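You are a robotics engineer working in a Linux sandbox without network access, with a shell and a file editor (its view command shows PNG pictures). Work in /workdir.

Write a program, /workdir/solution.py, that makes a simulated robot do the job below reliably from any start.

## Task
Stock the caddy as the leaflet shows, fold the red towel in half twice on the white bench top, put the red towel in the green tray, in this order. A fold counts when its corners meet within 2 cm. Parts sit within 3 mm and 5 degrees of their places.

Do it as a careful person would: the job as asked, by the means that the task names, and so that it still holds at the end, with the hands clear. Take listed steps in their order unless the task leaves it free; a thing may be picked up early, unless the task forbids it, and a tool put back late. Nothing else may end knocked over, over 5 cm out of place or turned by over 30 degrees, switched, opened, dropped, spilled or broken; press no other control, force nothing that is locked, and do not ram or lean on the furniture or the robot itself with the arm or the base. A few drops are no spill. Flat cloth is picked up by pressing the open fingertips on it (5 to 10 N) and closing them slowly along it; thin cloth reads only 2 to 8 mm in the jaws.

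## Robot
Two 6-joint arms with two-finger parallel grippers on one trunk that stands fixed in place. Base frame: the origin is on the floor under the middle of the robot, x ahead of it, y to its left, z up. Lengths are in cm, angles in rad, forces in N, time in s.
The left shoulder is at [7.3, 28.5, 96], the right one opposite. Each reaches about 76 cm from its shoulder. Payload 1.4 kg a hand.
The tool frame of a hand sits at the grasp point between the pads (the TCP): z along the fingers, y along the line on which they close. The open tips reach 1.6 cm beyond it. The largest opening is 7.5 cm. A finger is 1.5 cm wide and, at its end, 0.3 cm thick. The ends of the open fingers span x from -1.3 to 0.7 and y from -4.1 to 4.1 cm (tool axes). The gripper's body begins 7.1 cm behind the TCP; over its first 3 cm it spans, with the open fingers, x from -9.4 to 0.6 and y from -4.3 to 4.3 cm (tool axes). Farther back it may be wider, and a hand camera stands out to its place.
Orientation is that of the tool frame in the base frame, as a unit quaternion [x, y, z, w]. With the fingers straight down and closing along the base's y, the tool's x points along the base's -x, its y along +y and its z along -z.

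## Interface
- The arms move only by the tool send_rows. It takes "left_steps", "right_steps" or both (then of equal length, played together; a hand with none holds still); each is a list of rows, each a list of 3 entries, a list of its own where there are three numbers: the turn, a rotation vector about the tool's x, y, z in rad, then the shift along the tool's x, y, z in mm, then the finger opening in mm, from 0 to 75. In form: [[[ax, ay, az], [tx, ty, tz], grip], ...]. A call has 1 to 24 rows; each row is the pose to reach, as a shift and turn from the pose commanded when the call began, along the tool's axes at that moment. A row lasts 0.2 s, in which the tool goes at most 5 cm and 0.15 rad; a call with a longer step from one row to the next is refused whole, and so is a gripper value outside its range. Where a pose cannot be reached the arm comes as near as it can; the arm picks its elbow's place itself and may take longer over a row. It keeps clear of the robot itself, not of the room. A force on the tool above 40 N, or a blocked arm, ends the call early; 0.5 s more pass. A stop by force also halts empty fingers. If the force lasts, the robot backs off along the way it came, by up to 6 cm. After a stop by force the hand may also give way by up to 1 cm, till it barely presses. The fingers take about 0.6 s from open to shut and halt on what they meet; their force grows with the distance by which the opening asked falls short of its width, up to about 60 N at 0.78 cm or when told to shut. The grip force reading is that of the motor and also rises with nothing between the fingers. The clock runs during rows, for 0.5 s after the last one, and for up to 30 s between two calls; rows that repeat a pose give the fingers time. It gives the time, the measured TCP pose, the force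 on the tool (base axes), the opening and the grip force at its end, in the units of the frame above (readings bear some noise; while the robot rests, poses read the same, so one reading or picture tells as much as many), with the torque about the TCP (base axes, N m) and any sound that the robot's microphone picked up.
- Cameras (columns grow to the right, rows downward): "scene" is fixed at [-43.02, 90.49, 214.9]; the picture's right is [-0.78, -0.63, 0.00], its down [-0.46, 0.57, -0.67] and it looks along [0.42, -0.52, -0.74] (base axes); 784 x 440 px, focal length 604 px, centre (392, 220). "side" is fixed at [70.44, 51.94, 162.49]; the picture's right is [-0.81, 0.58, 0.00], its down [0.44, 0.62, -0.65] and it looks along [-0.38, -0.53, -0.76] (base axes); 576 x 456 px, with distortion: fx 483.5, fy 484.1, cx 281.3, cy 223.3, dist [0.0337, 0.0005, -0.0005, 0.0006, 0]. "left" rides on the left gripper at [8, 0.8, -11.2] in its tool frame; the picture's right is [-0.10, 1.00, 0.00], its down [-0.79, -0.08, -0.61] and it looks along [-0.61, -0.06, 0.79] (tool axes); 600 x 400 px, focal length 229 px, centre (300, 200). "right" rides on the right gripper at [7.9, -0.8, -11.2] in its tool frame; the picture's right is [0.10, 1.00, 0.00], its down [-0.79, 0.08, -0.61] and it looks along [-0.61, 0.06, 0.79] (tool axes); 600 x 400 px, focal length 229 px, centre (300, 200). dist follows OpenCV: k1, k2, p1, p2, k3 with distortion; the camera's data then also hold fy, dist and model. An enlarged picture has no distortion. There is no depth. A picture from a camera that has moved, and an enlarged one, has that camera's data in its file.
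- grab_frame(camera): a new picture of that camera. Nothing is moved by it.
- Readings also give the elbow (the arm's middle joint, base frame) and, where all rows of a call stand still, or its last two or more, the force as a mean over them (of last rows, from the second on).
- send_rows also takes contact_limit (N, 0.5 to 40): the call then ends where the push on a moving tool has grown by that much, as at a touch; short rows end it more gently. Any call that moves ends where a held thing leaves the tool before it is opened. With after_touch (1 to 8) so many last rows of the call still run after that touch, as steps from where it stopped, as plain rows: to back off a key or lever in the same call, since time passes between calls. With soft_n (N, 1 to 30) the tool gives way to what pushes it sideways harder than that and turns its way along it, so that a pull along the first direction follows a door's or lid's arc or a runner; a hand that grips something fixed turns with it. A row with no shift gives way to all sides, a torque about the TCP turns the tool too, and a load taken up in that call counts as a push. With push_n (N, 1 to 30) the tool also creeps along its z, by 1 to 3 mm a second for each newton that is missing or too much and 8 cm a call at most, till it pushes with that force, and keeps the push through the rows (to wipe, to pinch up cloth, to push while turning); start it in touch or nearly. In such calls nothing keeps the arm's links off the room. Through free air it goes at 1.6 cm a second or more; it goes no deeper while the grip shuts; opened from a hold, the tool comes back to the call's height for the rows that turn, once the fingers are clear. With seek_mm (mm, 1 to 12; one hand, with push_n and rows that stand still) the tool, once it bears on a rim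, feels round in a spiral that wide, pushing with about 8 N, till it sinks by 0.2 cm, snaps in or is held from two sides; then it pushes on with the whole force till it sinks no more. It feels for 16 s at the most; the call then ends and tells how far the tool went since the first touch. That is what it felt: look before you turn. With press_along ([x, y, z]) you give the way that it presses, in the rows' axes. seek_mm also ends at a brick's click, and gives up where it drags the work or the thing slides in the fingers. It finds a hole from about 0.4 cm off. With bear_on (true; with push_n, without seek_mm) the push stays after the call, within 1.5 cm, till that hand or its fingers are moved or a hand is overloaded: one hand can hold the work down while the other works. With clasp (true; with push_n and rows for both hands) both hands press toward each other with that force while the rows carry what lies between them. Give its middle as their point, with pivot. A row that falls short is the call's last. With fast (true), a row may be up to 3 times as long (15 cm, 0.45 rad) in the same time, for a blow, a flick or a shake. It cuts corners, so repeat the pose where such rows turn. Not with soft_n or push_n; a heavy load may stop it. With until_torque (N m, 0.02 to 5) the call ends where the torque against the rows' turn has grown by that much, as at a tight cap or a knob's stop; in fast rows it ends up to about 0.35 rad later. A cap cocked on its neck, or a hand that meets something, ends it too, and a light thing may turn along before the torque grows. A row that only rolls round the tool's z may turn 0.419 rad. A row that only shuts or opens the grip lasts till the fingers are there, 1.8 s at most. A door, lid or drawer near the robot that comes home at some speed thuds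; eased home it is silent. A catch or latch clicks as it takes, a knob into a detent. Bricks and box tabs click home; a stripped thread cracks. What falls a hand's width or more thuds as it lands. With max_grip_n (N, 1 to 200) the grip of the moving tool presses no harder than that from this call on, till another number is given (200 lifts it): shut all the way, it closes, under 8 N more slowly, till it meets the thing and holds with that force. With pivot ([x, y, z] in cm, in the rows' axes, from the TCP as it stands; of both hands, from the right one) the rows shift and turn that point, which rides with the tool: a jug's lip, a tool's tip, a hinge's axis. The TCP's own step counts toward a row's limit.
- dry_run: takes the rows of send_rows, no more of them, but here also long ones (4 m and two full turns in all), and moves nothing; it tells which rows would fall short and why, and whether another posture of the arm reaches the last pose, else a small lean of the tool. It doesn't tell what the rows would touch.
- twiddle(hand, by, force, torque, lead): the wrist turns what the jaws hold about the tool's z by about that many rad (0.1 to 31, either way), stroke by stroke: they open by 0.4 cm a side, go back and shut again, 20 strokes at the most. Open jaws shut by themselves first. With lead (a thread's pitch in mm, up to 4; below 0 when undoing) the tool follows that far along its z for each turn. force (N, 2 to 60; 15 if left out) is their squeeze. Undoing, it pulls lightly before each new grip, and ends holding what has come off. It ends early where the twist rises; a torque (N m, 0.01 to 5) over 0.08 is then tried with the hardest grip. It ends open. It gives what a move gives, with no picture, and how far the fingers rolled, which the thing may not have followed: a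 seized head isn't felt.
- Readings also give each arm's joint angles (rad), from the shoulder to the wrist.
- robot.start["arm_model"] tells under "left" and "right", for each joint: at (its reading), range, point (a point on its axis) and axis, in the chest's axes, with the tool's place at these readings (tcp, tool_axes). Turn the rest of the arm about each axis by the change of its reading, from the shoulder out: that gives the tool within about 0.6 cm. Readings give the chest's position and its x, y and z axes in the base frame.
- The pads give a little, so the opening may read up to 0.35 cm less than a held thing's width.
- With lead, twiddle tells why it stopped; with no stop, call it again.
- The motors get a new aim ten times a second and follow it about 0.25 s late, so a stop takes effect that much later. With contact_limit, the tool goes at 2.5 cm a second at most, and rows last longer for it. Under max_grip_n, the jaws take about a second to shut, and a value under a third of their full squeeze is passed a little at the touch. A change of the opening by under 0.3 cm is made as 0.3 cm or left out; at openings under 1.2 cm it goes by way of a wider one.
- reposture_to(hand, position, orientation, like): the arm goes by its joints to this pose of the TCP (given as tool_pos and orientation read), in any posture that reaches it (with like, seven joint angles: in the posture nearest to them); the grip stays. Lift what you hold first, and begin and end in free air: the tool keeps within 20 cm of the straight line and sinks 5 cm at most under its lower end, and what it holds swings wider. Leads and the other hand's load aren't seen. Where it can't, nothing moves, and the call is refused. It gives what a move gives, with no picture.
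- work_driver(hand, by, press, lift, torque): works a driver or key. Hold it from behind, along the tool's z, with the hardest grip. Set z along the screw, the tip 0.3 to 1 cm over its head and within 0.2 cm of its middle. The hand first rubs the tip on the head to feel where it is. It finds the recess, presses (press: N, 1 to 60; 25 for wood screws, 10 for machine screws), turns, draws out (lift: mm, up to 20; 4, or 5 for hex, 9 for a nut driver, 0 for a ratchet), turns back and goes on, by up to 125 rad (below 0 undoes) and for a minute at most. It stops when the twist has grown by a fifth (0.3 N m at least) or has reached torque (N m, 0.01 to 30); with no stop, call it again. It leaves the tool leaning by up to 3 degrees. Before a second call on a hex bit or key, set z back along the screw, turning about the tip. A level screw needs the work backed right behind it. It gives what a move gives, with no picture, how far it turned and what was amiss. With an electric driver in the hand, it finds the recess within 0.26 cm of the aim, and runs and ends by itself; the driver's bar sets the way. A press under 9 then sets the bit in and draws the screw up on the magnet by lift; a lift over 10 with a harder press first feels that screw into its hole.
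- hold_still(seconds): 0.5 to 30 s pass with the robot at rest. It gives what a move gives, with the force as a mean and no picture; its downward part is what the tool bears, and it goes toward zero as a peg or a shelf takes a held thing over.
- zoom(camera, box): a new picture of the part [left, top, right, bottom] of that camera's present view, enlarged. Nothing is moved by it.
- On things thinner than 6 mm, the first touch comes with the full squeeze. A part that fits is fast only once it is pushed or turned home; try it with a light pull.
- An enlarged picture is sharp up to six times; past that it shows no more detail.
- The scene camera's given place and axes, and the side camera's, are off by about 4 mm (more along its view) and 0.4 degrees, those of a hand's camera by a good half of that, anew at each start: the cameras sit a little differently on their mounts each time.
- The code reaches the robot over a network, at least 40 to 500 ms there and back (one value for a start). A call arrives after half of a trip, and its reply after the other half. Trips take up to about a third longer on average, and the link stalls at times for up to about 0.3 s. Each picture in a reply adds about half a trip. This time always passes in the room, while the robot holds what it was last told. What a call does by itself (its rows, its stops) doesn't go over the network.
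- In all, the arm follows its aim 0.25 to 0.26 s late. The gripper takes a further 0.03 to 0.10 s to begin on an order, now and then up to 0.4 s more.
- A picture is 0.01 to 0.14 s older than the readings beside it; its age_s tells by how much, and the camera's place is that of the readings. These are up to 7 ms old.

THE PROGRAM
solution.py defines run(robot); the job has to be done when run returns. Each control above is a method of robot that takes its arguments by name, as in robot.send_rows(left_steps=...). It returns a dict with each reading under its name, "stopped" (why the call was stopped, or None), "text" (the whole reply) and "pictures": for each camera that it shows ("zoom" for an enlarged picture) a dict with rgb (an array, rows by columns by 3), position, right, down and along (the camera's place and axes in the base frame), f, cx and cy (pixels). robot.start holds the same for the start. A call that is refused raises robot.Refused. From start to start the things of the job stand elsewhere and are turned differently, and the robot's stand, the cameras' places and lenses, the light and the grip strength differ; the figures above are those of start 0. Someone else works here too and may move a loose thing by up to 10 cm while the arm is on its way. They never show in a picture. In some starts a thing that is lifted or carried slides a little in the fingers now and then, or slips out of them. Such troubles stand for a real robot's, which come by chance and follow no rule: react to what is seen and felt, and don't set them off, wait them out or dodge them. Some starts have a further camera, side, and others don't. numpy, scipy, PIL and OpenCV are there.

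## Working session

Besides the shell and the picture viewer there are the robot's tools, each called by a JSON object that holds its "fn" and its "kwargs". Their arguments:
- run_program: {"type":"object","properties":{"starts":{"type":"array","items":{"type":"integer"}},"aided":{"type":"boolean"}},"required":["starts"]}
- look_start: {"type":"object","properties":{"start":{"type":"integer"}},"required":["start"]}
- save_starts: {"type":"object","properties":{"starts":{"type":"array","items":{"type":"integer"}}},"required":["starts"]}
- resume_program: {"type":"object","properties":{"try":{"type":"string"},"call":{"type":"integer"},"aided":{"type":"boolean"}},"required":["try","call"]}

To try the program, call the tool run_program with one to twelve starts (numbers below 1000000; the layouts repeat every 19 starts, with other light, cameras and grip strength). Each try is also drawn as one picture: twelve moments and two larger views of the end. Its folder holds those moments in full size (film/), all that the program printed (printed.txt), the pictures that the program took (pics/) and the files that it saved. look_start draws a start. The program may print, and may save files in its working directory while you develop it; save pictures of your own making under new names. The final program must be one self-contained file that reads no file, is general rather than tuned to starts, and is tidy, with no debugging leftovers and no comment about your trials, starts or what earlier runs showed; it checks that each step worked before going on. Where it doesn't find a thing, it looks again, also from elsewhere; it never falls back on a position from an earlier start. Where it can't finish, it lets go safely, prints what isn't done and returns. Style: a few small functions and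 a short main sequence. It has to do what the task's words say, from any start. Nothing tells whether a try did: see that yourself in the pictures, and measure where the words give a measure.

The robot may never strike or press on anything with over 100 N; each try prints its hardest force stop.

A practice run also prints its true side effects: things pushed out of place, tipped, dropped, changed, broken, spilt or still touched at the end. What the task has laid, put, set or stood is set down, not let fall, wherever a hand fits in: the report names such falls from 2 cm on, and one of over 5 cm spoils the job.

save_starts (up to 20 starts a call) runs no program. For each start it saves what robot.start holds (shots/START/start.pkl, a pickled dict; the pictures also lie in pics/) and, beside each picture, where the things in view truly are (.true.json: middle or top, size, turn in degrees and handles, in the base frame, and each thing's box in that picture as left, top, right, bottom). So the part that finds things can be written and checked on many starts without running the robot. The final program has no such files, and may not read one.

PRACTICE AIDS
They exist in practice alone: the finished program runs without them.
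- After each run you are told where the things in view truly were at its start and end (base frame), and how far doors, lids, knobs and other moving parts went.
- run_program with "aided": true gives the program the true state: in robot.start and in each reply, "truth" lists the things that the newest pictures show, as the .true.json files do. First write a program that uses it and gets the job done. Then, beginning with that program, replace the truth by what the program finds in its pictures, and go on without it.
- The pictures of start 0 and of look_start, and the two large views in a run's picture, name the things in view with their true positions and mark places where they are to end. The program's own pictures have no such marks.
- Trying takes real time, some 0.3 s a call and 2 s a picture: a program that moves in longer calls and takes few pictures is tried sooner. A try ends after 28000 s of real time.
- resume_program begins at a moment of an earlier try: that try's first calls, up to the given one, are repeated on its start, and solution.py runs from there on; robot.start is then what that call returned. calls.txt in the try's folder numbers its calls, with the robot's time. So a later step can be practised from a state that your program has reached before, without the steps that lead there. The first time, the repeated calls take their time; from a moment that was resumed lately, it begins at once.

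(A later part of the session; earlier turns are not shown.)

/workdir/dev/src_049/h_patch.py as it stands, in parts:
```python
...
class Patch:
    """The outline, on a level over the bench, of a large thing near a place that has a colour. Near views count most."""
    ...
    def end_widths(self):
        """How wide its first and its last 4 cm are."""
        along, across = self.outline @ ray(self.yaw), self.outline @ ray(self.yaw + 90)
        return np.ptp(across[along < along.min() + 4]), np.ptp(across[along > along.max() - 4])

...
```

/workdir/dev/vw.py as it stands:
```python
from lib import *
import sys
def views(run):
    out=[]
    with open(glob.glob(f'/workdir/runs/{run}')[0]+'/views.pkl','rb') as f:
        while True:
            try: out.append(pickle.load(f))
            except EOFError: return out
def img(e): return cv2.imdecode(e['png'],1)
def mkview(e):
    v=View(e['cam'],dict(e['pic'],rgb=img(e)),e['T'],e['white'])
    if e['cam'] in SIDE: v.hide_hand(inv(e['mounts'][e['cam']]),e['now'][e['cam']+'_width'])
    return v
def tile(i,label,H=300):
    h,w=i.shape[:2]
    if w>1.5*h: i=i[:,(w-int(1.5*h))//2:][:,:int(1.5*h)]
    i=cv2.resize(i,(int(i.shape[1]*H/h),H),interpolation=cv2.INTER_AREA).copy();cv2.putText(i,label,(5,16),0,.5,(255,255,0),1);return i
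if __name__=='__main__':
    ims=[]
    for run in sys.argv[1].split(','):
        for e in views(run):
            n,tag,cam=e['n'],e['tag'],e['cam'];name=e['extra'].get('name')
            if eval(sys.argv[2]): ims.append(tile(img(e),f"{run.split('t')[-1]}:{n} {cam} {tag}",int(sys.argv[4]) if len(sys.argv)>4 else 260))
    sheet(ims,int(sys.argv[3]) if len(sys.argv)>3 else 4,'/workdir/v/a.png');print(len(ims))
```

View /workdir/v/a279.png

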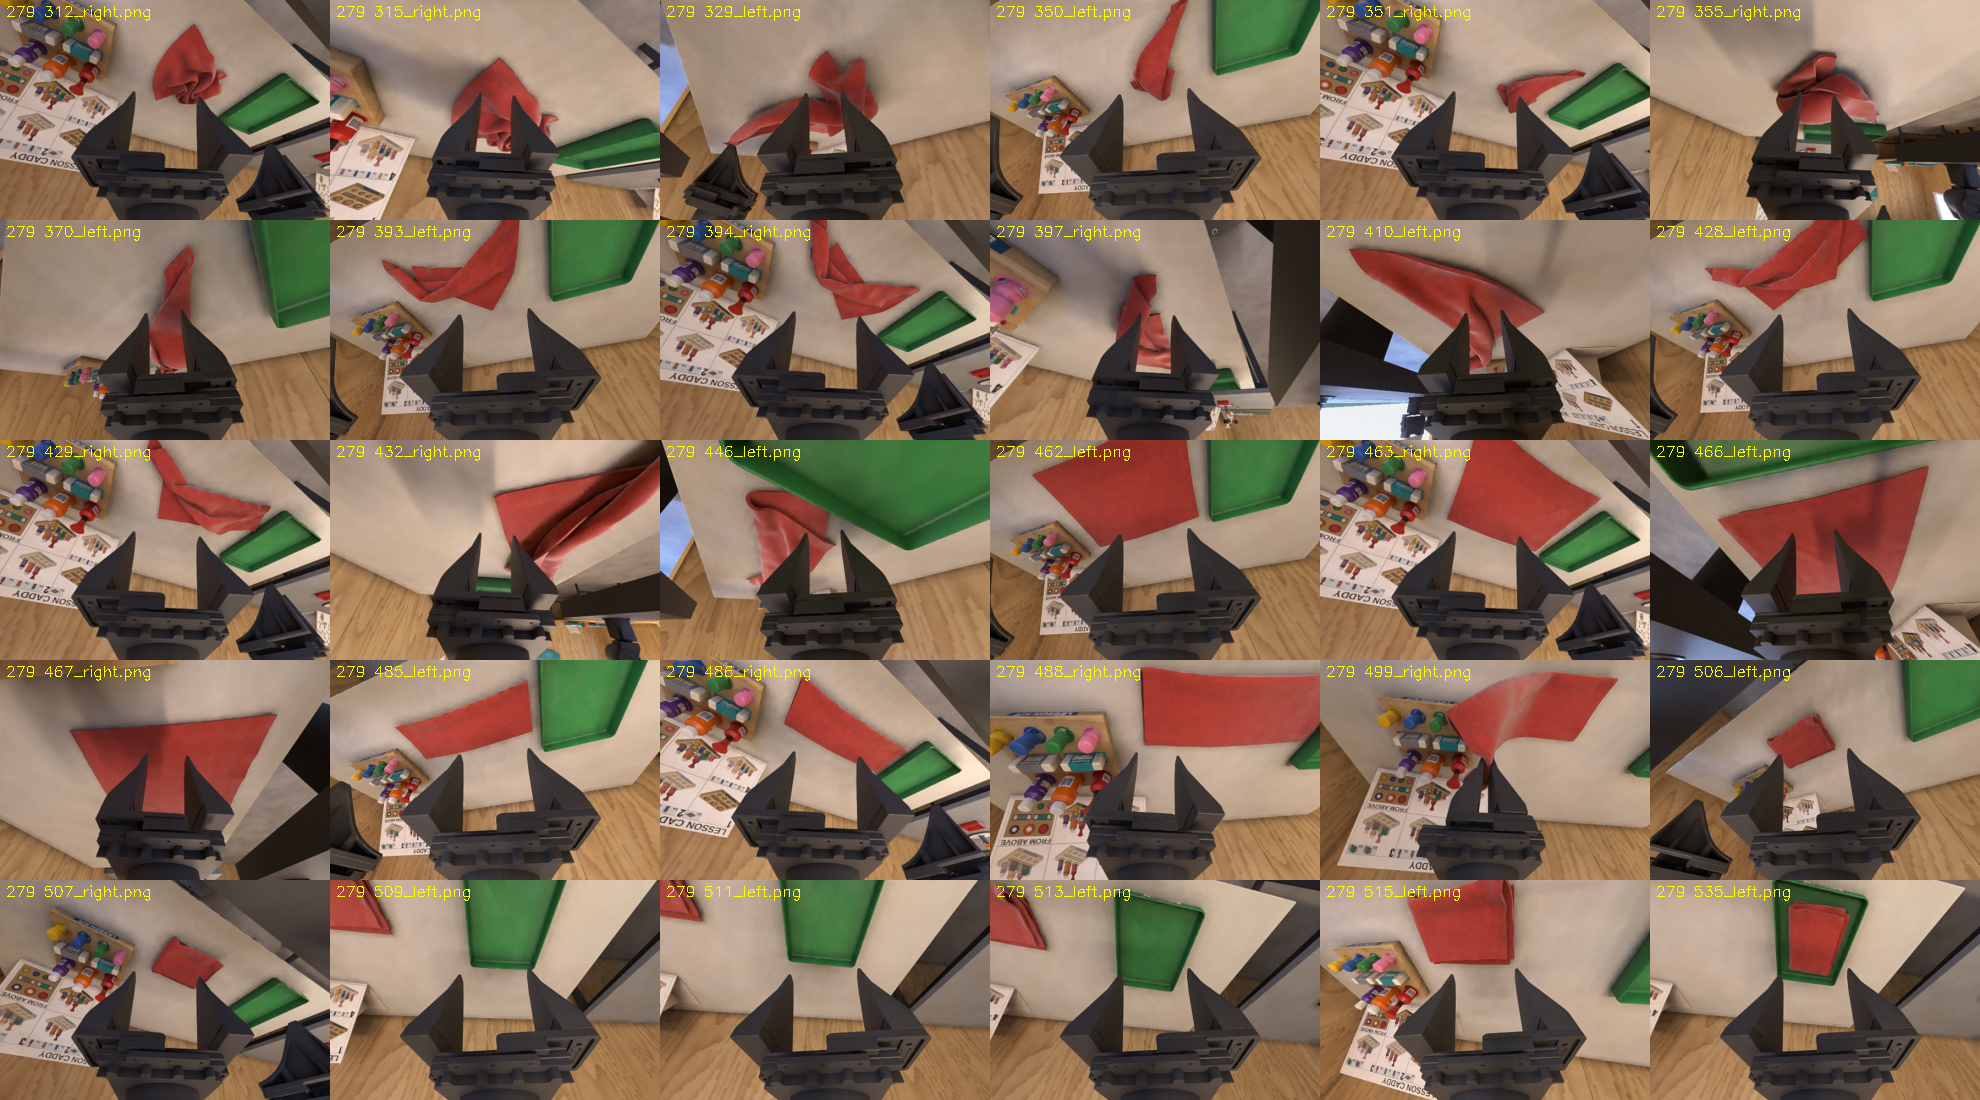

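View /workdir/v/a.png

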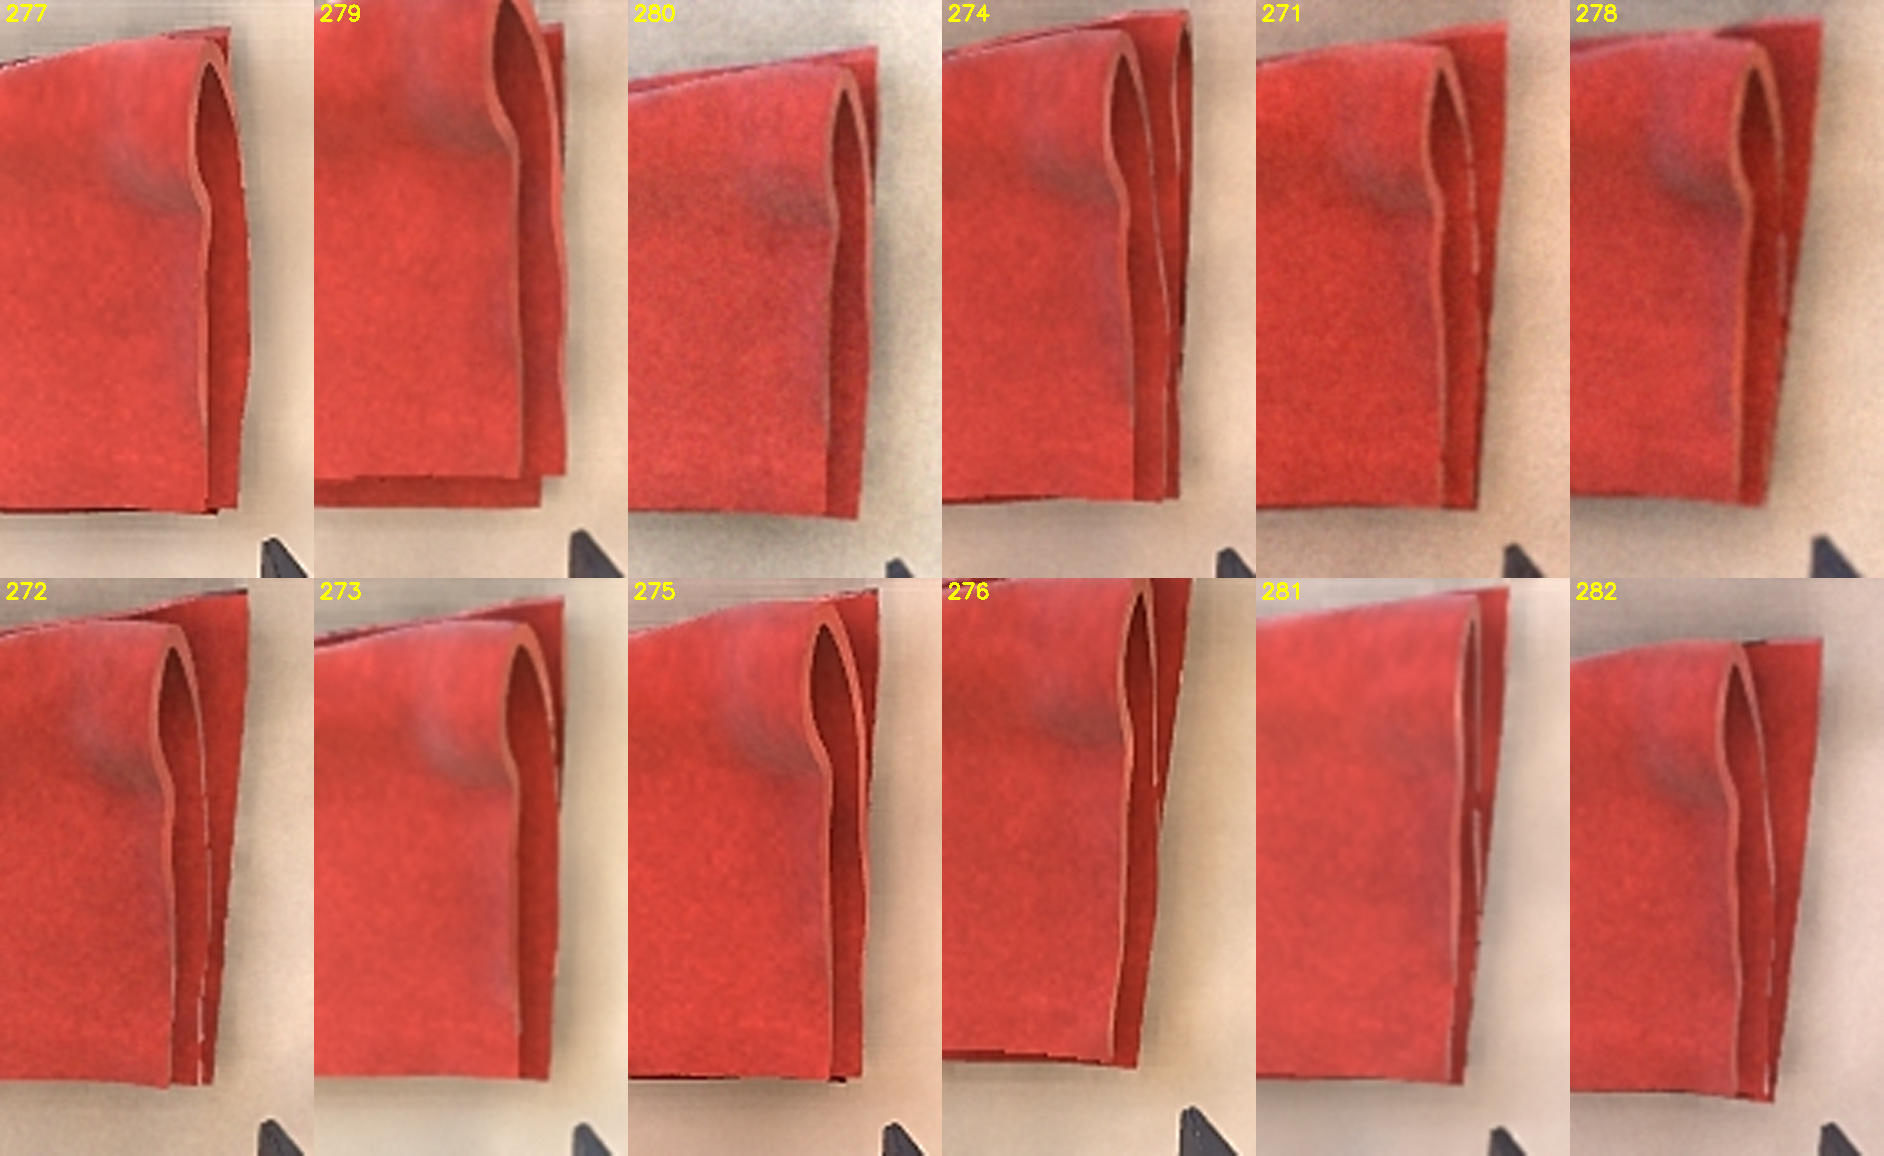

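```bash
cd /workdir/dev; cat > q74.py <<'E'
from vw import *
from multiprocessing import Pool
def one(d):
    out=[]
    V=views(d.split('/')[-1])
    for i in range(1,len(V)-1):
        e=V[i]
        if e['tag']=='after fold_strip' and V[i+1]['tag']==e['tag'] and V[i-1]['tag']!=e['tag']:
            t=[t for t in (e['truth'] or [])+(V[i+1]['truth'] or []) if t['name']=='red towel']
            if not t: continue
            C=np.array(t[0]['own_corners']);C=C[np.argsort(C[:,2])];m=C.mean(0)[:2]-(7,10)
            L=[v for v in V[i+2:] if v['cam']=='left' and v['tag']=='lay_in_tray' and mkview(v).T[2,3]<104]
            try:
                P=Patch([mkview(e),mkview(V[i+1])],'towel',0.5,m);s='%s %s x %s | size %.1f %.1f yaw %3.0f w %.1f %.1f'%(d[14:17],d[-3:],(C[:,0]-C[1,0]).round(1),*P.size,P.yaw,*(P.end_widths()[::int(np.sign(P.yaw))]))
                if L:
                    Q=Patch([mkview(L[0])],'towel',1.5,m);s+=' | close %.1f %.1f'%(Q.end_widths()[::int(np.sign(Q.yaw))])
                out.append(s)
            except Failed: pass
    return out
if __name__=='__main__':
    D=sorted(sum([glob.glob(f'/workdir/runs/{r}_*') for r in sys.argv[1].split(',')],[]))
    print('\n'.join(sum(Pool(2).map(one,D),[])))
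E
time timeout 150 python3 q74.py 024,028,029,030
```

```text
024 152 x [-0.6  0.  -1.2 -2.1] | size 16.0 21.2 yaw -90 w 16.0 14.5 | close 15.3 14.4
024 154 x [ 1.3  0.  -7.5  0.4] | size 18.4 22.1 yaw  87 w 17.4 18.0
024 157 x [-0.8  0.  -0.6 -1.9] | size 15.6 21.2 yaw  82 w 15.6 14.9 | close 14.9 14.5
024 159 x [-1.6  0.  -2.4 -3. ] | size 15.9 21.3 yaw  81 w 15.9 14.5
024 161 x [-0.6  0.  -1.1 -1.4] | size 15.7 20.9 yaw  79 w 15.7 15.0
024 162 x [-0.9  0.  -0.4 -1.8] | size 15.5 21.5 yaw  86 w 15.5 15.3
024 165 x [-0.7  0.  -0.3 -1.1] | size 15.6 21.4 yaw  83 w 15.6 14.1 | close 15.0 14.5
024 167 x [-0.6  0.  -1.8 -2. ] | size 15.8 20.9 yaw  82 w 15.8 15.4 | close 15.5 14.4
024 167 x [-1.3  0.  -0.5 -1.2] | size 16.0 21.5 yaw  87 w 16.0 14.6 | close 15.4 14.4
024 168 x [-0.8  0.  -0.8 -4.8] | size 15.8 20.5 yaw  76 w 15.8 13.7
024 169 x [-0.7  0.  -0.5 -1. ] | size 16.0 21.6 yaw  81 w 16.0 15.4 | close 14.9 14.8
024 170 x [-1.8  0.  -1.1 -2.2] | size 15.6 21.7 yaw  82 w 15.6 14.3
028 171 x [-0.5  0.  -0.1 -0.2] | size 15.6 21.6 yaw -90 w 15.6 15.5 | close 14.8 15.1
028 172 x [1.1 0.  0.7 0.4] | size 16.0 21.3 yaw  90 w 16.0 15.5 | close 15.0 14.6
028 176 x [-0.7  0.  -0.6 -0.9] | size 15.6 21.5 yaw -90 w 15.6 15.0 | close 15.0 14.6
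028 178 x [1.2 0.  0.5 0.5] | size 16.0 21.1 yaw -89 w 16.0 15.1 | close 15.2 14.7
028 180 x [-0.6  0.   0.4  0. ] | size 16.0 21.8 yaw -87 w 15.6 16.0 | close 15.0 15.1
028 181 x [-0.7  0.   0.6  0.1] | size 16.1 21.2 yaw -89 w 15.6 16.1 | close 15.1 14.8
028 184 x [-0.5  0.  -0.2 -0.6] | size 15.6 21.4 yaw  88 w 15.6 15.3 | close 14.9 14.3
028 186 x [1.7 0.  1.1 0.5] | size 16.5 21.4 yaw  89 w 16.5 15.0 | close 15.5 14.4
028 187 x [-0.9  0.  -0.7 -1.1] | size 15.6 21.5 yaw -89 w 15.6 14.8 | close 14.8 14.7
028 189 x [-0.8  0.  -0.1 -0.8] | size 15.9 21.8 yaw -85 w 15.8 15.3 | close 15.0 14.9
029 191 x [-0.8  0.  -0.4 -0.5] | size 15.6 21.4 yaw  89 w 15.6 15.3 | close 14.9 14.6
029 192 x [-0.6  0.   0.1  0.1] | size 16.1 21.6 yaw -88 w 16.0 16.1 | close 14.8 15.6
029 193 x [-0.9  0.   0.  -0.3] | size 15.8 21.1 yaw -90 w 15.7 15.8 | close 14.9 15.0
029 194 x [-0.7  0.   0.1 -0.5] | size 15.6 21.5 yaw -88 w 15.6 15.5 | close 15.0 15.0
029 196 x [-1.1  0.  -0.4 -0.6] | size 15.7 21.5 yaw -90 w 15.7 15.1 | close 14.9 14.8
029 197 x [-1.   0.  -0.3 -0.8] | size 15.7 21.6 yaw  87 w 15.7 15.1 | close 14.8 14.7
029 198 x [-0.7  0.  -0.2 -0.5] | size 15.7 21.3 yaw -88 w 15.7 15.5 | close 15.0 14.9
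029 201 x [-0.7  0.  -0.9 -1.3] | size 15.5 21.6 yaw -86 w 15.5 15.2 | close 15.0 15.1
029 202 x [-1.2  0.  -0.4 -0.5] | size 15.6 21.2 yaw -90 w 15.6 15.2 | close 14.8 14.8
029 204 x [-0.6  0.  -0.4 -0.7] | size 15.6 21.1 yaw -90 w 15.6 15.1 | close 15.1 14.7
029 205 x [-1.2  0.  -0.3 -0.6] | size 15.7 21.1 yaw -89 w 15.5 15.7 | close 15.0 15.3
029 207 x [-0.6  0.   0.1 -0.2] | size 16.0 21.3 yaw -90 w 15.7 16.0 | close 15.1 14.7
030 209 x [-0.8  0.  -0.6 -0.8] | size 15.7 21.7 yaw -88 w 15.7 14.9 | close 15.0 14.6
030 210 x [-0.7  0.  -0.6 -0.8] | size 16.0 21.4 yaw -89 w 16.0 15.2 | close 15.2 14.4
030 211 x [-0.6  0.  -0.1 -0.1] | size 16.0 21.9 yaw -88 w 15.5 15.9 | close 14.7 15.2
030 214 x [-1.   0.  -0.7 -1. ] | size 15.6 21.0 yaw  89 w 15.6 15.0 | close 14.9 14.8
030 216 x [-0.9  0.  -1.1 -1.4] | size 15.6 21.8 yaw  89 w 15.6 15.1 | close 14.9 15.0
030 218 x [-1.   0.  -0.2 -0.7] | size 15.6 21.5 yaw  89 w 15.6 15.1 | close 14.8 14.8
030 219 x [-1.   0.  -0.6 -1.1] | size 15.5 20.8 yaw -90 w 15.5 15.0 | close 15.2 14.0
030 222 x [-0.7  0.  -1.2 -1.3] | size 15.8 21.4 yaw -89 w 15.8 15.0 | close 15.1 14.9
030 224 x [-1.2  0.  -0.8 -1.2] | size 15.6 21.7 yaw -89 w 15.6 14.8 | close 14.7 14.5
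030 225 x [-0.8  0.  -0.8 -1. ] | size 15.4 21.3 yaw  87 w 15.4 14.9 | close 14.8 14.8
030 227 x [-0.9  0.  -1.  -0.8] | size 15.9 21.4 yaw  88 w 15.9 15.2 | close 14.8 14.7
real	0m6.882s
user	0m9.882s
sys	0m2.266s
```

```bash
cd /workdir; ls; cat src/j_towel*; cmp solution.py dev/solution_049.py && echo same
```

```text
__pycache__
dev
pics
runs
shots
solution.py
src
start0
v


# ---------------------------------------------------------------- folding the towel

# The layers of a fold take bends of different lengths. Pinching the first fold askew and laying the second
# a little short, by this many degrees and cm, evens that out, so that the corners meet.
SKEW, ALLOWANCE = 9, (-0.55, -0.45)


class Site:
    """The free part of the bench: how near the robot a thing may lie, and where the caddy and the tray leave room."""

    def __init__(self, rig):
        self.right = caddy_bounds(rig)[:, 1].max()
        self.tray = find_tray(rig)
        self.left = min(self.tray.outline[:, 1].min(), self.right + 52)
        self.y = (self.left + self.right) / 2
        self.near = max(bench_edge(rig, self.y) + 3.5, np.clip(rig.caddy()[0, 3] - 18.5, 24.5, 27.5))
        self.middle = np.array([self.near + SHORT / 2, self.y])
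        self.folds, self.spreads, self.tried = 0, 0, None


def abreast(x, y, lift, width, yaw, lean=0.0):
    """Both hands' poses for carrying cloth between them."""
    return {hand: holding(hand, (x, y + side * width / 2), lift, -side * yaw, side * lean) for hand, side in SIDE.items()}


def span(rig):
    return norm(tips(rig, "left") - tips(rig, "right"))


def free_yaw(rig, hand, xy, wanted, tilt):
    """The yaw nearest to the wanted one at which a hand can pinch at a place without touching the stock."""
    boxes = [box for name in POCKETS for box in solids(name, seat(rig, name))]
    for yaw in sorted([wanted, *range(-90, 91, 15)], key=lambda yaw: abs(yaw - wanted)):
        points = apply(fingertips(hand, xy, 0, yaw, tilt), hand_points(hand, 4))
        if min(gap(points, *box).min() for box in boxes) > 2:
            return yaw
    raise Failed("the stock is in the hand's way")


def take_corner(rig, hand, cloth, corner):
    """Pinch the cloth just inside a corner, after a closer look. The tilt keeps the fingers off folds farther in. Returns the spot."""
    inward, tilt = unit(cloth.middle - corner), 22
    inside = 1.45 * inward + 0.5 * (hand == "left") * np.array([inward[1], -inward[0]]) * np.sign(inward[0])
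    most = 50 if inward[0] > 0 else 90
    for _ in range(2):
        yaw = free_yaw(rig, hand, corner + inside, np.clip(heading(inward), -most, most), tilt)
        hover(rig, {hand: (corner + inside, yaw, tilt * (corner[0] > 25))}, 3.7)
        off = see_towel(rig, hand, 0.4, corner).outline - corner
        tip = off[(off @ inward + 0.4 * norm(off, axis=1)).argmin()]
        corner = corner + tip
        if norm(tip) < 4:
            pinch(rig, {hand: (corner + inside, yaw, tilt)})
            return corner + inside, yaw, tilt
    raise Failed("the towel's corner is not where it was")


def take_side(rig, cloth, corners):
    """Pinch the right corner, draw it away until the other hand has room, and pinch the left one. Returns the hands' spots."""
    xy, yaw, tilt = take_corner(rig, "right", cloth, corners["right"])
    away = xy - corners["left"]
    xy = xy + unit(away) * max(27 - norm(away), 0)
    xy[0] = max(xy[0], 27)
    carry(rig, [at_spots({"right": (xy, yaw, tilt)}, 7)], 8)
    return {"right": (xy, yaw, tilt), "left": take_corner(rig, "left", cloth, corners["left"])}


def long_side(site, cloth):
    """The corners by which to lift the towel: the near ones, unless those lie too close to the robot or have not served."""
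    near = cloth.corners(-1)
    if cloth.area > 0.75 * LONG * SHORT and abs(near["left"][1] - near["right"][1]) > 34:
        return near if min(corner[0] for corner in near.values()) > 24.5 else cloth.corners(1)
    return cloth.near_corners() if site.tried is None else cloth.likely_corners(site.tried)


def spread(rig, site, cloth):
    """Lift the towel by two corners, draw them apart and drag it down flat toward the robot."""
    spots = take_side(rig, cloth, long_side(site, cloth))
    x, across = max(site.near + 9, 35), unit(spots["left"][0] - spots["right"][0])
    width, far = 36, min(site.near + 35.5, 71)
    middle = np.array([max(x - 2, (spots["left"][0] + spots["right"][0])[0] / 2), site.y])
    wide = {hand: (middle + SIDE[hand] * across * np.clip(span(rig) - 3, 26, width) / 2, *spot[1:]) for hand, spot in spots.items()}
    site.spreads, site.tried = site.spreads + 1, np.zeros((2, 2))
    carry(rig, [at_spots(spots, 8), at_spots(wide, 17), abreast(x, site.y, 31.5, width - 1, 45)], 11)
    way = [(far + 2, 31, 0), (far - 4, 26, 0), (site.near + 20, 20, 0), (site.near + 10, 9.5, 0.3), (site.near + 3.5, 3.5, 0.7), (site.near, 1.2, 1)]
    carry(rig, [abreast(x, site.y, lift, width + more, 45) for x, lift, more in way], 11)
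    site.tried = [tips(rig, hand)[:2] for hand in SIDE]
    let_go(rig, SIDE, 3, (-1.5, 0))
    return site.middle


def fetch(rig, site, cloth):
    """Pinch the towel wherever a hand gets at it, away from the tray's rim, and trail it over the free part of the bench."""
    hand = "left" if cloth.middle[1] > site.y - 8 else "right"
    places = [xy for xy in grid(np.arange(26, 75), np.arange(site.right + 5, 65)).reshape(-1, 2)
              if cloth.depth(xy) > 2 and abs(site.tray.depth(xy)) > 4.5]
    if not places:
        raise Failed("the towel lies where no hand gets at it")
    xy = min(places, key=lambda xy: norm(xy - FOOT[hand][:2, 3]))
    spots = {hand: (xy, free_yaw(rig, hand, xy, bearing(hand, xy), 4), 4)}
    hover(rig, spots, 5)
    pinch(rig, spots)
    carry(rig, [at_spots(spots, 14), {hand: holding(hand, xy, 32, 0)}], 11)
    site.tried = np.zeros((2, 2))
    trail_down(rig, site)
    return site.middle


def lies_flat(cloth, slack):
    """Whether the towel lies open with its long sides across, its short sides straight and shortened by no more than the slack."""
    far, near = [cloth.far_corner(side) for side in SIDE.values()], cloth.corners(-1).values()
    square = all(abs(back @ inward) < 0.22 and norm(cloth.along(tip, back, 17) - tip - 17 * back) < 0.9
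                 and SHORT - slack < norm(other - tip) < SHORT + 2 for (tip, back, inward), other in zip(far, near))
    return square and abs(norm(far[0][0] - far[1][0]) - LONG) < 1.6 and cloth.area > 0.88 * LONG * SHORT


def lies_halved(cloth, slack):
    """Whether the towel lies folded once, across. Uneven halves would make it longer, or wider at an end."""
    even = cloth.size[1] < LONG + slack and max(cloth.end_widths()) < SHORT / 2 + slack
    return even and cloth.measures((LONG, SHORT / 2), 2.5) and abs(cloth.yaw) > 65


def crease_spot(cloth, hand):
    """The spot just inside the middle of the open towel's short side."""
    tip, back, _ = cloth.far_corner(SIDE[hand])
    middle = cloth.along(tip, back, SHORT / 2 + 0.2)
    inward = SIDE[hand] * np.array([-back[1], back[0]])
    return middle + (2.2 if hand == "left" else 1.7) * inward, heading(inward) - SKEW, 4


def fold_open(rig, site, cloth):
    """The first fold: lift the towel by its middle line, so that the halves hang even, and lay it down with the crease near."""
    spots = {hand: crease_spot(cloth, hand) for hand in SIDE}
    hover(rig, spots, 4.5)
    ends = {hand: see_towel(rig, hand, 0.4, spots[hand][0]) for hand in SIDE}
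    closer = {hand: crease_spot(ends[hand], hand) for hand in SIDE}
    if max(norm(closer[hand][0] - spots[hand][0]) for hand in SIDE) > 2:
        raise Failed("the towel is not where it was")
    if site.spreads < 3 and min(ends[hand].end_length(hand) for hand in SIDE) < SHORT - 1.2:
        return spread(rig, site, cloth)
    pinch(rig, closer)
    site.folds, site.spreads = site.folds + 1, 0
    x, end = (closer["left"][0] + closer["right"][0])[0] / 2, max(site.near + 2, 31.5)
    y, width = site.left - LONG / 2 - 2.5, LONG - 3.9
    carry(rig, [abreast(x, y, lift, width, 90) for lift in (8, 17)], 8)
    way = [(20, 16, 0), (17, 12, 0), (10, 8, 10), (5.5, 4.7, 25), (2.5, 3.2, 35), (0, 1.6, 35)]
    carry(rig, [abreast(end + ahead, y, lift, width, 90, lean) for ahead, lift, lean in way], 9)
    let_go(rig, SIDE, 4.5, (-4, 0))
    return np.array([end + SHORT / 4, y])


def take_end(rig, hand, cloth, level, lean, opening, least, grip_in):
    """Nip all layers of the folded towel at its end on the hand's side, near the loose corners."""
    for closer in (False, True):
        tip, back, inward = cloth.far_corner(SIDE[hand])
        edge = cloth.along(tip, back, grip_in)
        if not closer:
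            rig.opening[hand] = opening
            travel(rig, {other: astride(hand, edge, inward, lean, opening, -1, 15) if other == hand else parked(other) for other in SIDE})
            cloth = see_towel(rig, hand, level, edge)
    nip(rig, hand, edge, inward, lean, opening)
    if rig.width(hand) < least:
        unhand(rig, hand, -inward)
        raise Failed("the fingers do not hold all layers")
    return tips(rig, hand)[:2]


def fold_strip(rig, site, cloth):
    """The second fold: draw the strip within the right hand's reach and lay its right end on its left."""
    def over(xy, lift, lean):
        return {"right": holding("right", xy, lift, 0, lean, 3)}

    x, y = take_end(rig, "right", cloth, 0.8, 6, 4.6, 0.55, SHORT / 4)
    carry(rig, [over((x, y + 1), 5, 6), over((x, y + 3), 14, 4), over((x, y - 1), 21, 1), over((x, site.right + 2.5), 24, 0)], 8)
    tip, back, inward = see_towel(rig, "right", 1.0, tips(rig, "right")).far_corner(1, 0.3)
    end = tip + SHORT / 4 * back + ALLOWANCE
    if abs(end[0] - x) > 5 or inward[1] > -0.9:
        raise Failed("the strip does not lie straight")
    way = [(21, 17, 0), (15, 14.5, -9), (10, 10, -18), (6.5, 6, -27), (4.5, 3.4, -30)]
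    carry(rig, [over(end + short * inward, lift, lean) for short, lift, lean in way], 8)
    carry(rig, [over(end + 2.6 * inward, 2.5, -30)], 4)
    unhand(rig, "right", -inward)
    return end + inward * LONG / 4 - (2, 0)


def next_step(site, cloth, misses):
    """The step that the towel's shape calls for, unless that has failed time and again."""
    if misses % 4 == 3 or site.tray.depth(cloth.middle) > 0:
        return fetch
    if lies_halved(cloth, 0.95 if site.folds < 3 else 2.5):
        return fold_strip
    return fold_open if lies_flat(cloth, 2 if site.spreads < 4 else 3) else spread


def fold_towel(rig, site):
    """Go on step by step until the towel lies folded twice; an uneven fold is opened again. Returns it as seen then."""
    middle, misses = site.middle, 0
    for _ in range(32):
        cloth = find_towel(rig, middle)
        if cloth.measures((LONG / 2, SHORT / 2), 2.1 if site.folds < 3 else 3) and abs(cloth.yaw) > 65:
            return cloth
        try:
            middle, misses = next_step(site, cloth, misses)(rig, site, cloth), 0
        except Failed:
            middle, misses = cloth.middle, misses + 1
            trail_down(rig, site)
    raise Failed("the towel is not folded")


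def trail_down(rig, site):
    """Draw whatever hangs from the hands out on the free part of the bench, slantwise if only one holds it, and let go."""
    high = [hand for hand in SIDE if rig.holds(hand) and tips(rig, hand)[2] > BENCH + 12]
    way = [(24, 13, 27), (14, 13, 14), (5, 13, 4)] if len(high) > 1 else [(23, -7, 28), (13, 6, 16), (4, 19, 4)]
    if high:
        for hand in [hand for hand in SIDE if not rig.holds(hand)]:
            rig.opening[hand] = 7.5
            travel(rig, {hand: parked(hand)})
        rig.move({hand: [holding(hand, (site.near + x, site.y + y * SIDE[hand]), lift, 0) for x, y, lift in way] for hand in high}, 11)
    set_down(rig)


def set_down(rig):
    """Lower whatever cloth the hands hold to the bench, let go of it and rise."""
    hands = [hand for hand in SIDE if rig.opening[hand] == 0]
    if hands:
        rig.move({hand: [raised(rig.at(hand), min(rig.at(hand)[2, 3], BENCH + 7))] for hand in hands}, 10)
        let_go(rig, hands)
    rise(rig, SIDE)


# ---------------------------------------------------------------- the tray

def in_left(xy, lift, yaw, lean):
    return {"left": holding("left", xy, lift, yaw, lean)}


def lift_packet(rig, site, cloth):
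    """Lift the folded towel by the middle of its loose end, until it hangs free."""
    for least in (0.95, 0.85, 0.7):
        with suppress(Failed):
            x, y = take_end(rig, "left", cloth, 1.5, 12, 7.0, least, SHORT / 4 + 0.3)
            break
        cloth = fold_towel(rig, site)
    else:
        raise Failed("the fingers do not get hold of the folded towel")
    carry(rig, [in_left((x, y - 1), 5, 0, -10), in_left((x, y - 6), 12, 0, -5), in_left((x, y - 11), 25, 0, 0)], 8)


def lay_packet(rig, end, yaw):
    """Lay the hanging towel down fold first, so that it reaches out from the held end in this direction."""
    along = ray(yaw)
    way = [(19.5, 24.9, 0), (19, 18.5, 0), (14, 12.6, -8), (7.1, 6.7, -20), (2.5, 3.8, -28), (0, 2.2, -28)]
    stages = [in_left(end + ahead * along, lift, yaw + 90, lean) for ahead, lift, lean in way]
    carry(rig, [in_left((tips(rig, "left")[:2] + end + 16 * along) / 2, 26, (yaw + 90) / 2, 0), stages[0]], 12)
    for part in (stages[:2], stages[2:4], stages[4:]):
        carry(rig, part, 8)
    rig.grip(["left"], [1.3, 2.2, 3.2])
    rig.shift(["left"], [(*(-1.5 * along), 4)], 6)


def lay_in_tray(rig, site, cloth):
    """Carry the folded towel by its loose end, lay it along the tray and see that it lies there."""
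    tray = find_tray(rig)
    lift_packet(rig, site, cloth)
    lay_packet(rig, tray.middle - 5.8 * ray(tray.yaw) + 0.5 * ray(tray.yaw + 90), tray.yaw)
    overlook(rig, tray.middle, ["left"])
    packet = see_towel(rig, "left", 1.8, tray.middle)
    if not packet.measures((LONG / 2, SHORT / 2), 3) or norm(packet.middle - tray.middle) > 4.5:
        raise Failed("the towel does not lie folded in the tray")
same
```

```bash
cd /workdir; cat dev/spr.py; cat dev/d049.txt; python3 dev/spr.py < dev/d049.txt; ls dev/d0*
```

```text
import numpy as np,sys,ast
D=ast.literal_eval(sys.stdin.read())
for k,C in D.items():
    C=np.array(C);d=lambda i,j:np.linalg.norm(C[i]-C[j])
    print(k,'max %.2f'%max(d(i,j) for i in range(4) for j in range(i)),'01 %.1f 23 %.1f 03 %.1f 12 %.1f 02 %.1f 13 %.1f'%(d(0,1),d(2,3),d(0,3),d(1,2),d(0,2),d(1,3)),(C-C.mean(0)).round(1).tolist())
print(np.mean([np.array(C)-np.mean(C,0) for C in D.values()],0).round(2).tolist())
{271:[[34.9,49.7],[34.2,50.9],[34.2,50.7],[35.5,51.1]],272:[[31.0,51.4],[30.0,52.1],[30.1,52.1],[31.4,52.3]],273:[[29.4,50.0],[28.4,50.7],[28.3,50.6],[29.7,50.9]],274:[[35.3,46.2],[34.9,47.0],[35.1,46.7],[36.5,46.7]],275:[[39.6,50.6],[39.0,51.3],[39.0,51.3],[40.1,51.3]],276:[[35.2,45.5],[34.3,46.0],[34.3,46.1],[35.6,46.1]],277:[[35.3,45.9],[34.5,46.6],[33.3,45.9],[34.7,46.2]],278:[[41.5,50.7],[40.3,51.6],[40.9,51.7],[41.4,51.7]],279:[[30.3,50.5],[29.8,51.5],[28.6,49.5],[30.2,49.6]],280:[[39.5,49.5],[39.1,50.9],[38.8,51.0],[40.2,51.4]],281:[[41.0,40.6],[40.2,41.0],[40.5,41.2],[41.5,41.2]],282:[[30.2,51.0],[29.7,51.7],[29.8,51.2],[30.5,50.8]]}
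271 max 1.52 01 1.4 23 1.4 03 1.5 12 0.2 02 1.2 13 1.3 [[0.2, -0.9], [-0.5, 0.3], [-0.5, 0.1], [0.8, 0.5]]
272 max 1.41 01 1.2 23 1.3 03 1.0 12 0.1 02 1.1 13 1.4 [[0.4, -0.6], [-0.6, 0.1], [-0.5, 0.1], [0.8, 0.3]]
273 max 1.43 01 1.2 23 1.4 03 0.9 12 0.1 02 1.3 13 1.3 [[0.4, -0.6], [-0.6, 0.1], [-0.6, 0.0], [0.8, 0.3]]
274 max 1.63 01 0.9 23 1.4 03 1.3 12 0.4 02 0.5 13 1.6 [[-0.1, -0.5], [-0.5, 0.3], [-0.3, 0.0], [1.1, 0.0]]
275 max 1.10 01 0.9 23 1.1 03 0.9 12 0.0 02 0.9 13 1.1 [[0.2, -0.5], [-0.4, 0.2], [-0.4, 0.2], [0.7, 0.2]]
276 max 1.30 01 1.0 23 1.3 03 0.7 12 0.1 02 1.1 13 1.3 [[0.4, -0.4], [-0.6, 0.1], [-0.6, 0.2], [0.8, 0.2]]
277 max 2.00 01 1.1 23 1.4 03 0.7 12 1.4 02 2.0 13 0.4 [[0.8, -0.3], [0.0, 0.4], [-1.2, -0.3], [0.2, 0.0]]
278 max 1.50 01 1.5 23 0.5 03 1.0 12 0.6 02 1.2 13 1.1 [[0.5, -0.7], [-0.7, 0.2], [-0.1, 0.3], [0.4, 0.3]]
279 max 2.33 01 1.1 23 1.6 03 0.9 12 2.3 02 2.0 13 1.9 [[0.6, 0.2], [0.1, 1.2], [-1.1, -0.8], [0.5, -0.7]]
280 max 2.02 01 1.5 23 1.5 03 2.0 12 0.3 02 1.7 13 1.2 [[0.1, -1.2], [-0.3, 0.2], [-0.6, 0.3], [0.8, 0.7]]
281 max 1.32 01 0.9 23 1.0 03 0.8 12 0.4 02 0.8 13 1.3 [[0.2, -0.4], [-0.6, 0.0], [-0.3, 0.2], [0.7, 0.2]]
282 max 1.20 01 0.9 23 0.8 03 0.4 12 0.5 02 0.4 13 1.2 [[0.1, -0.2], [-0.4, 0.5], [-0.2, 0.0], [0.4, -0.4]]
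[[0.31, -0.5], [-0.42, 0.31], [-0.55, 0.04], [0.65, 0.15]]
dev/d048.txt
dev/d049.txt
```

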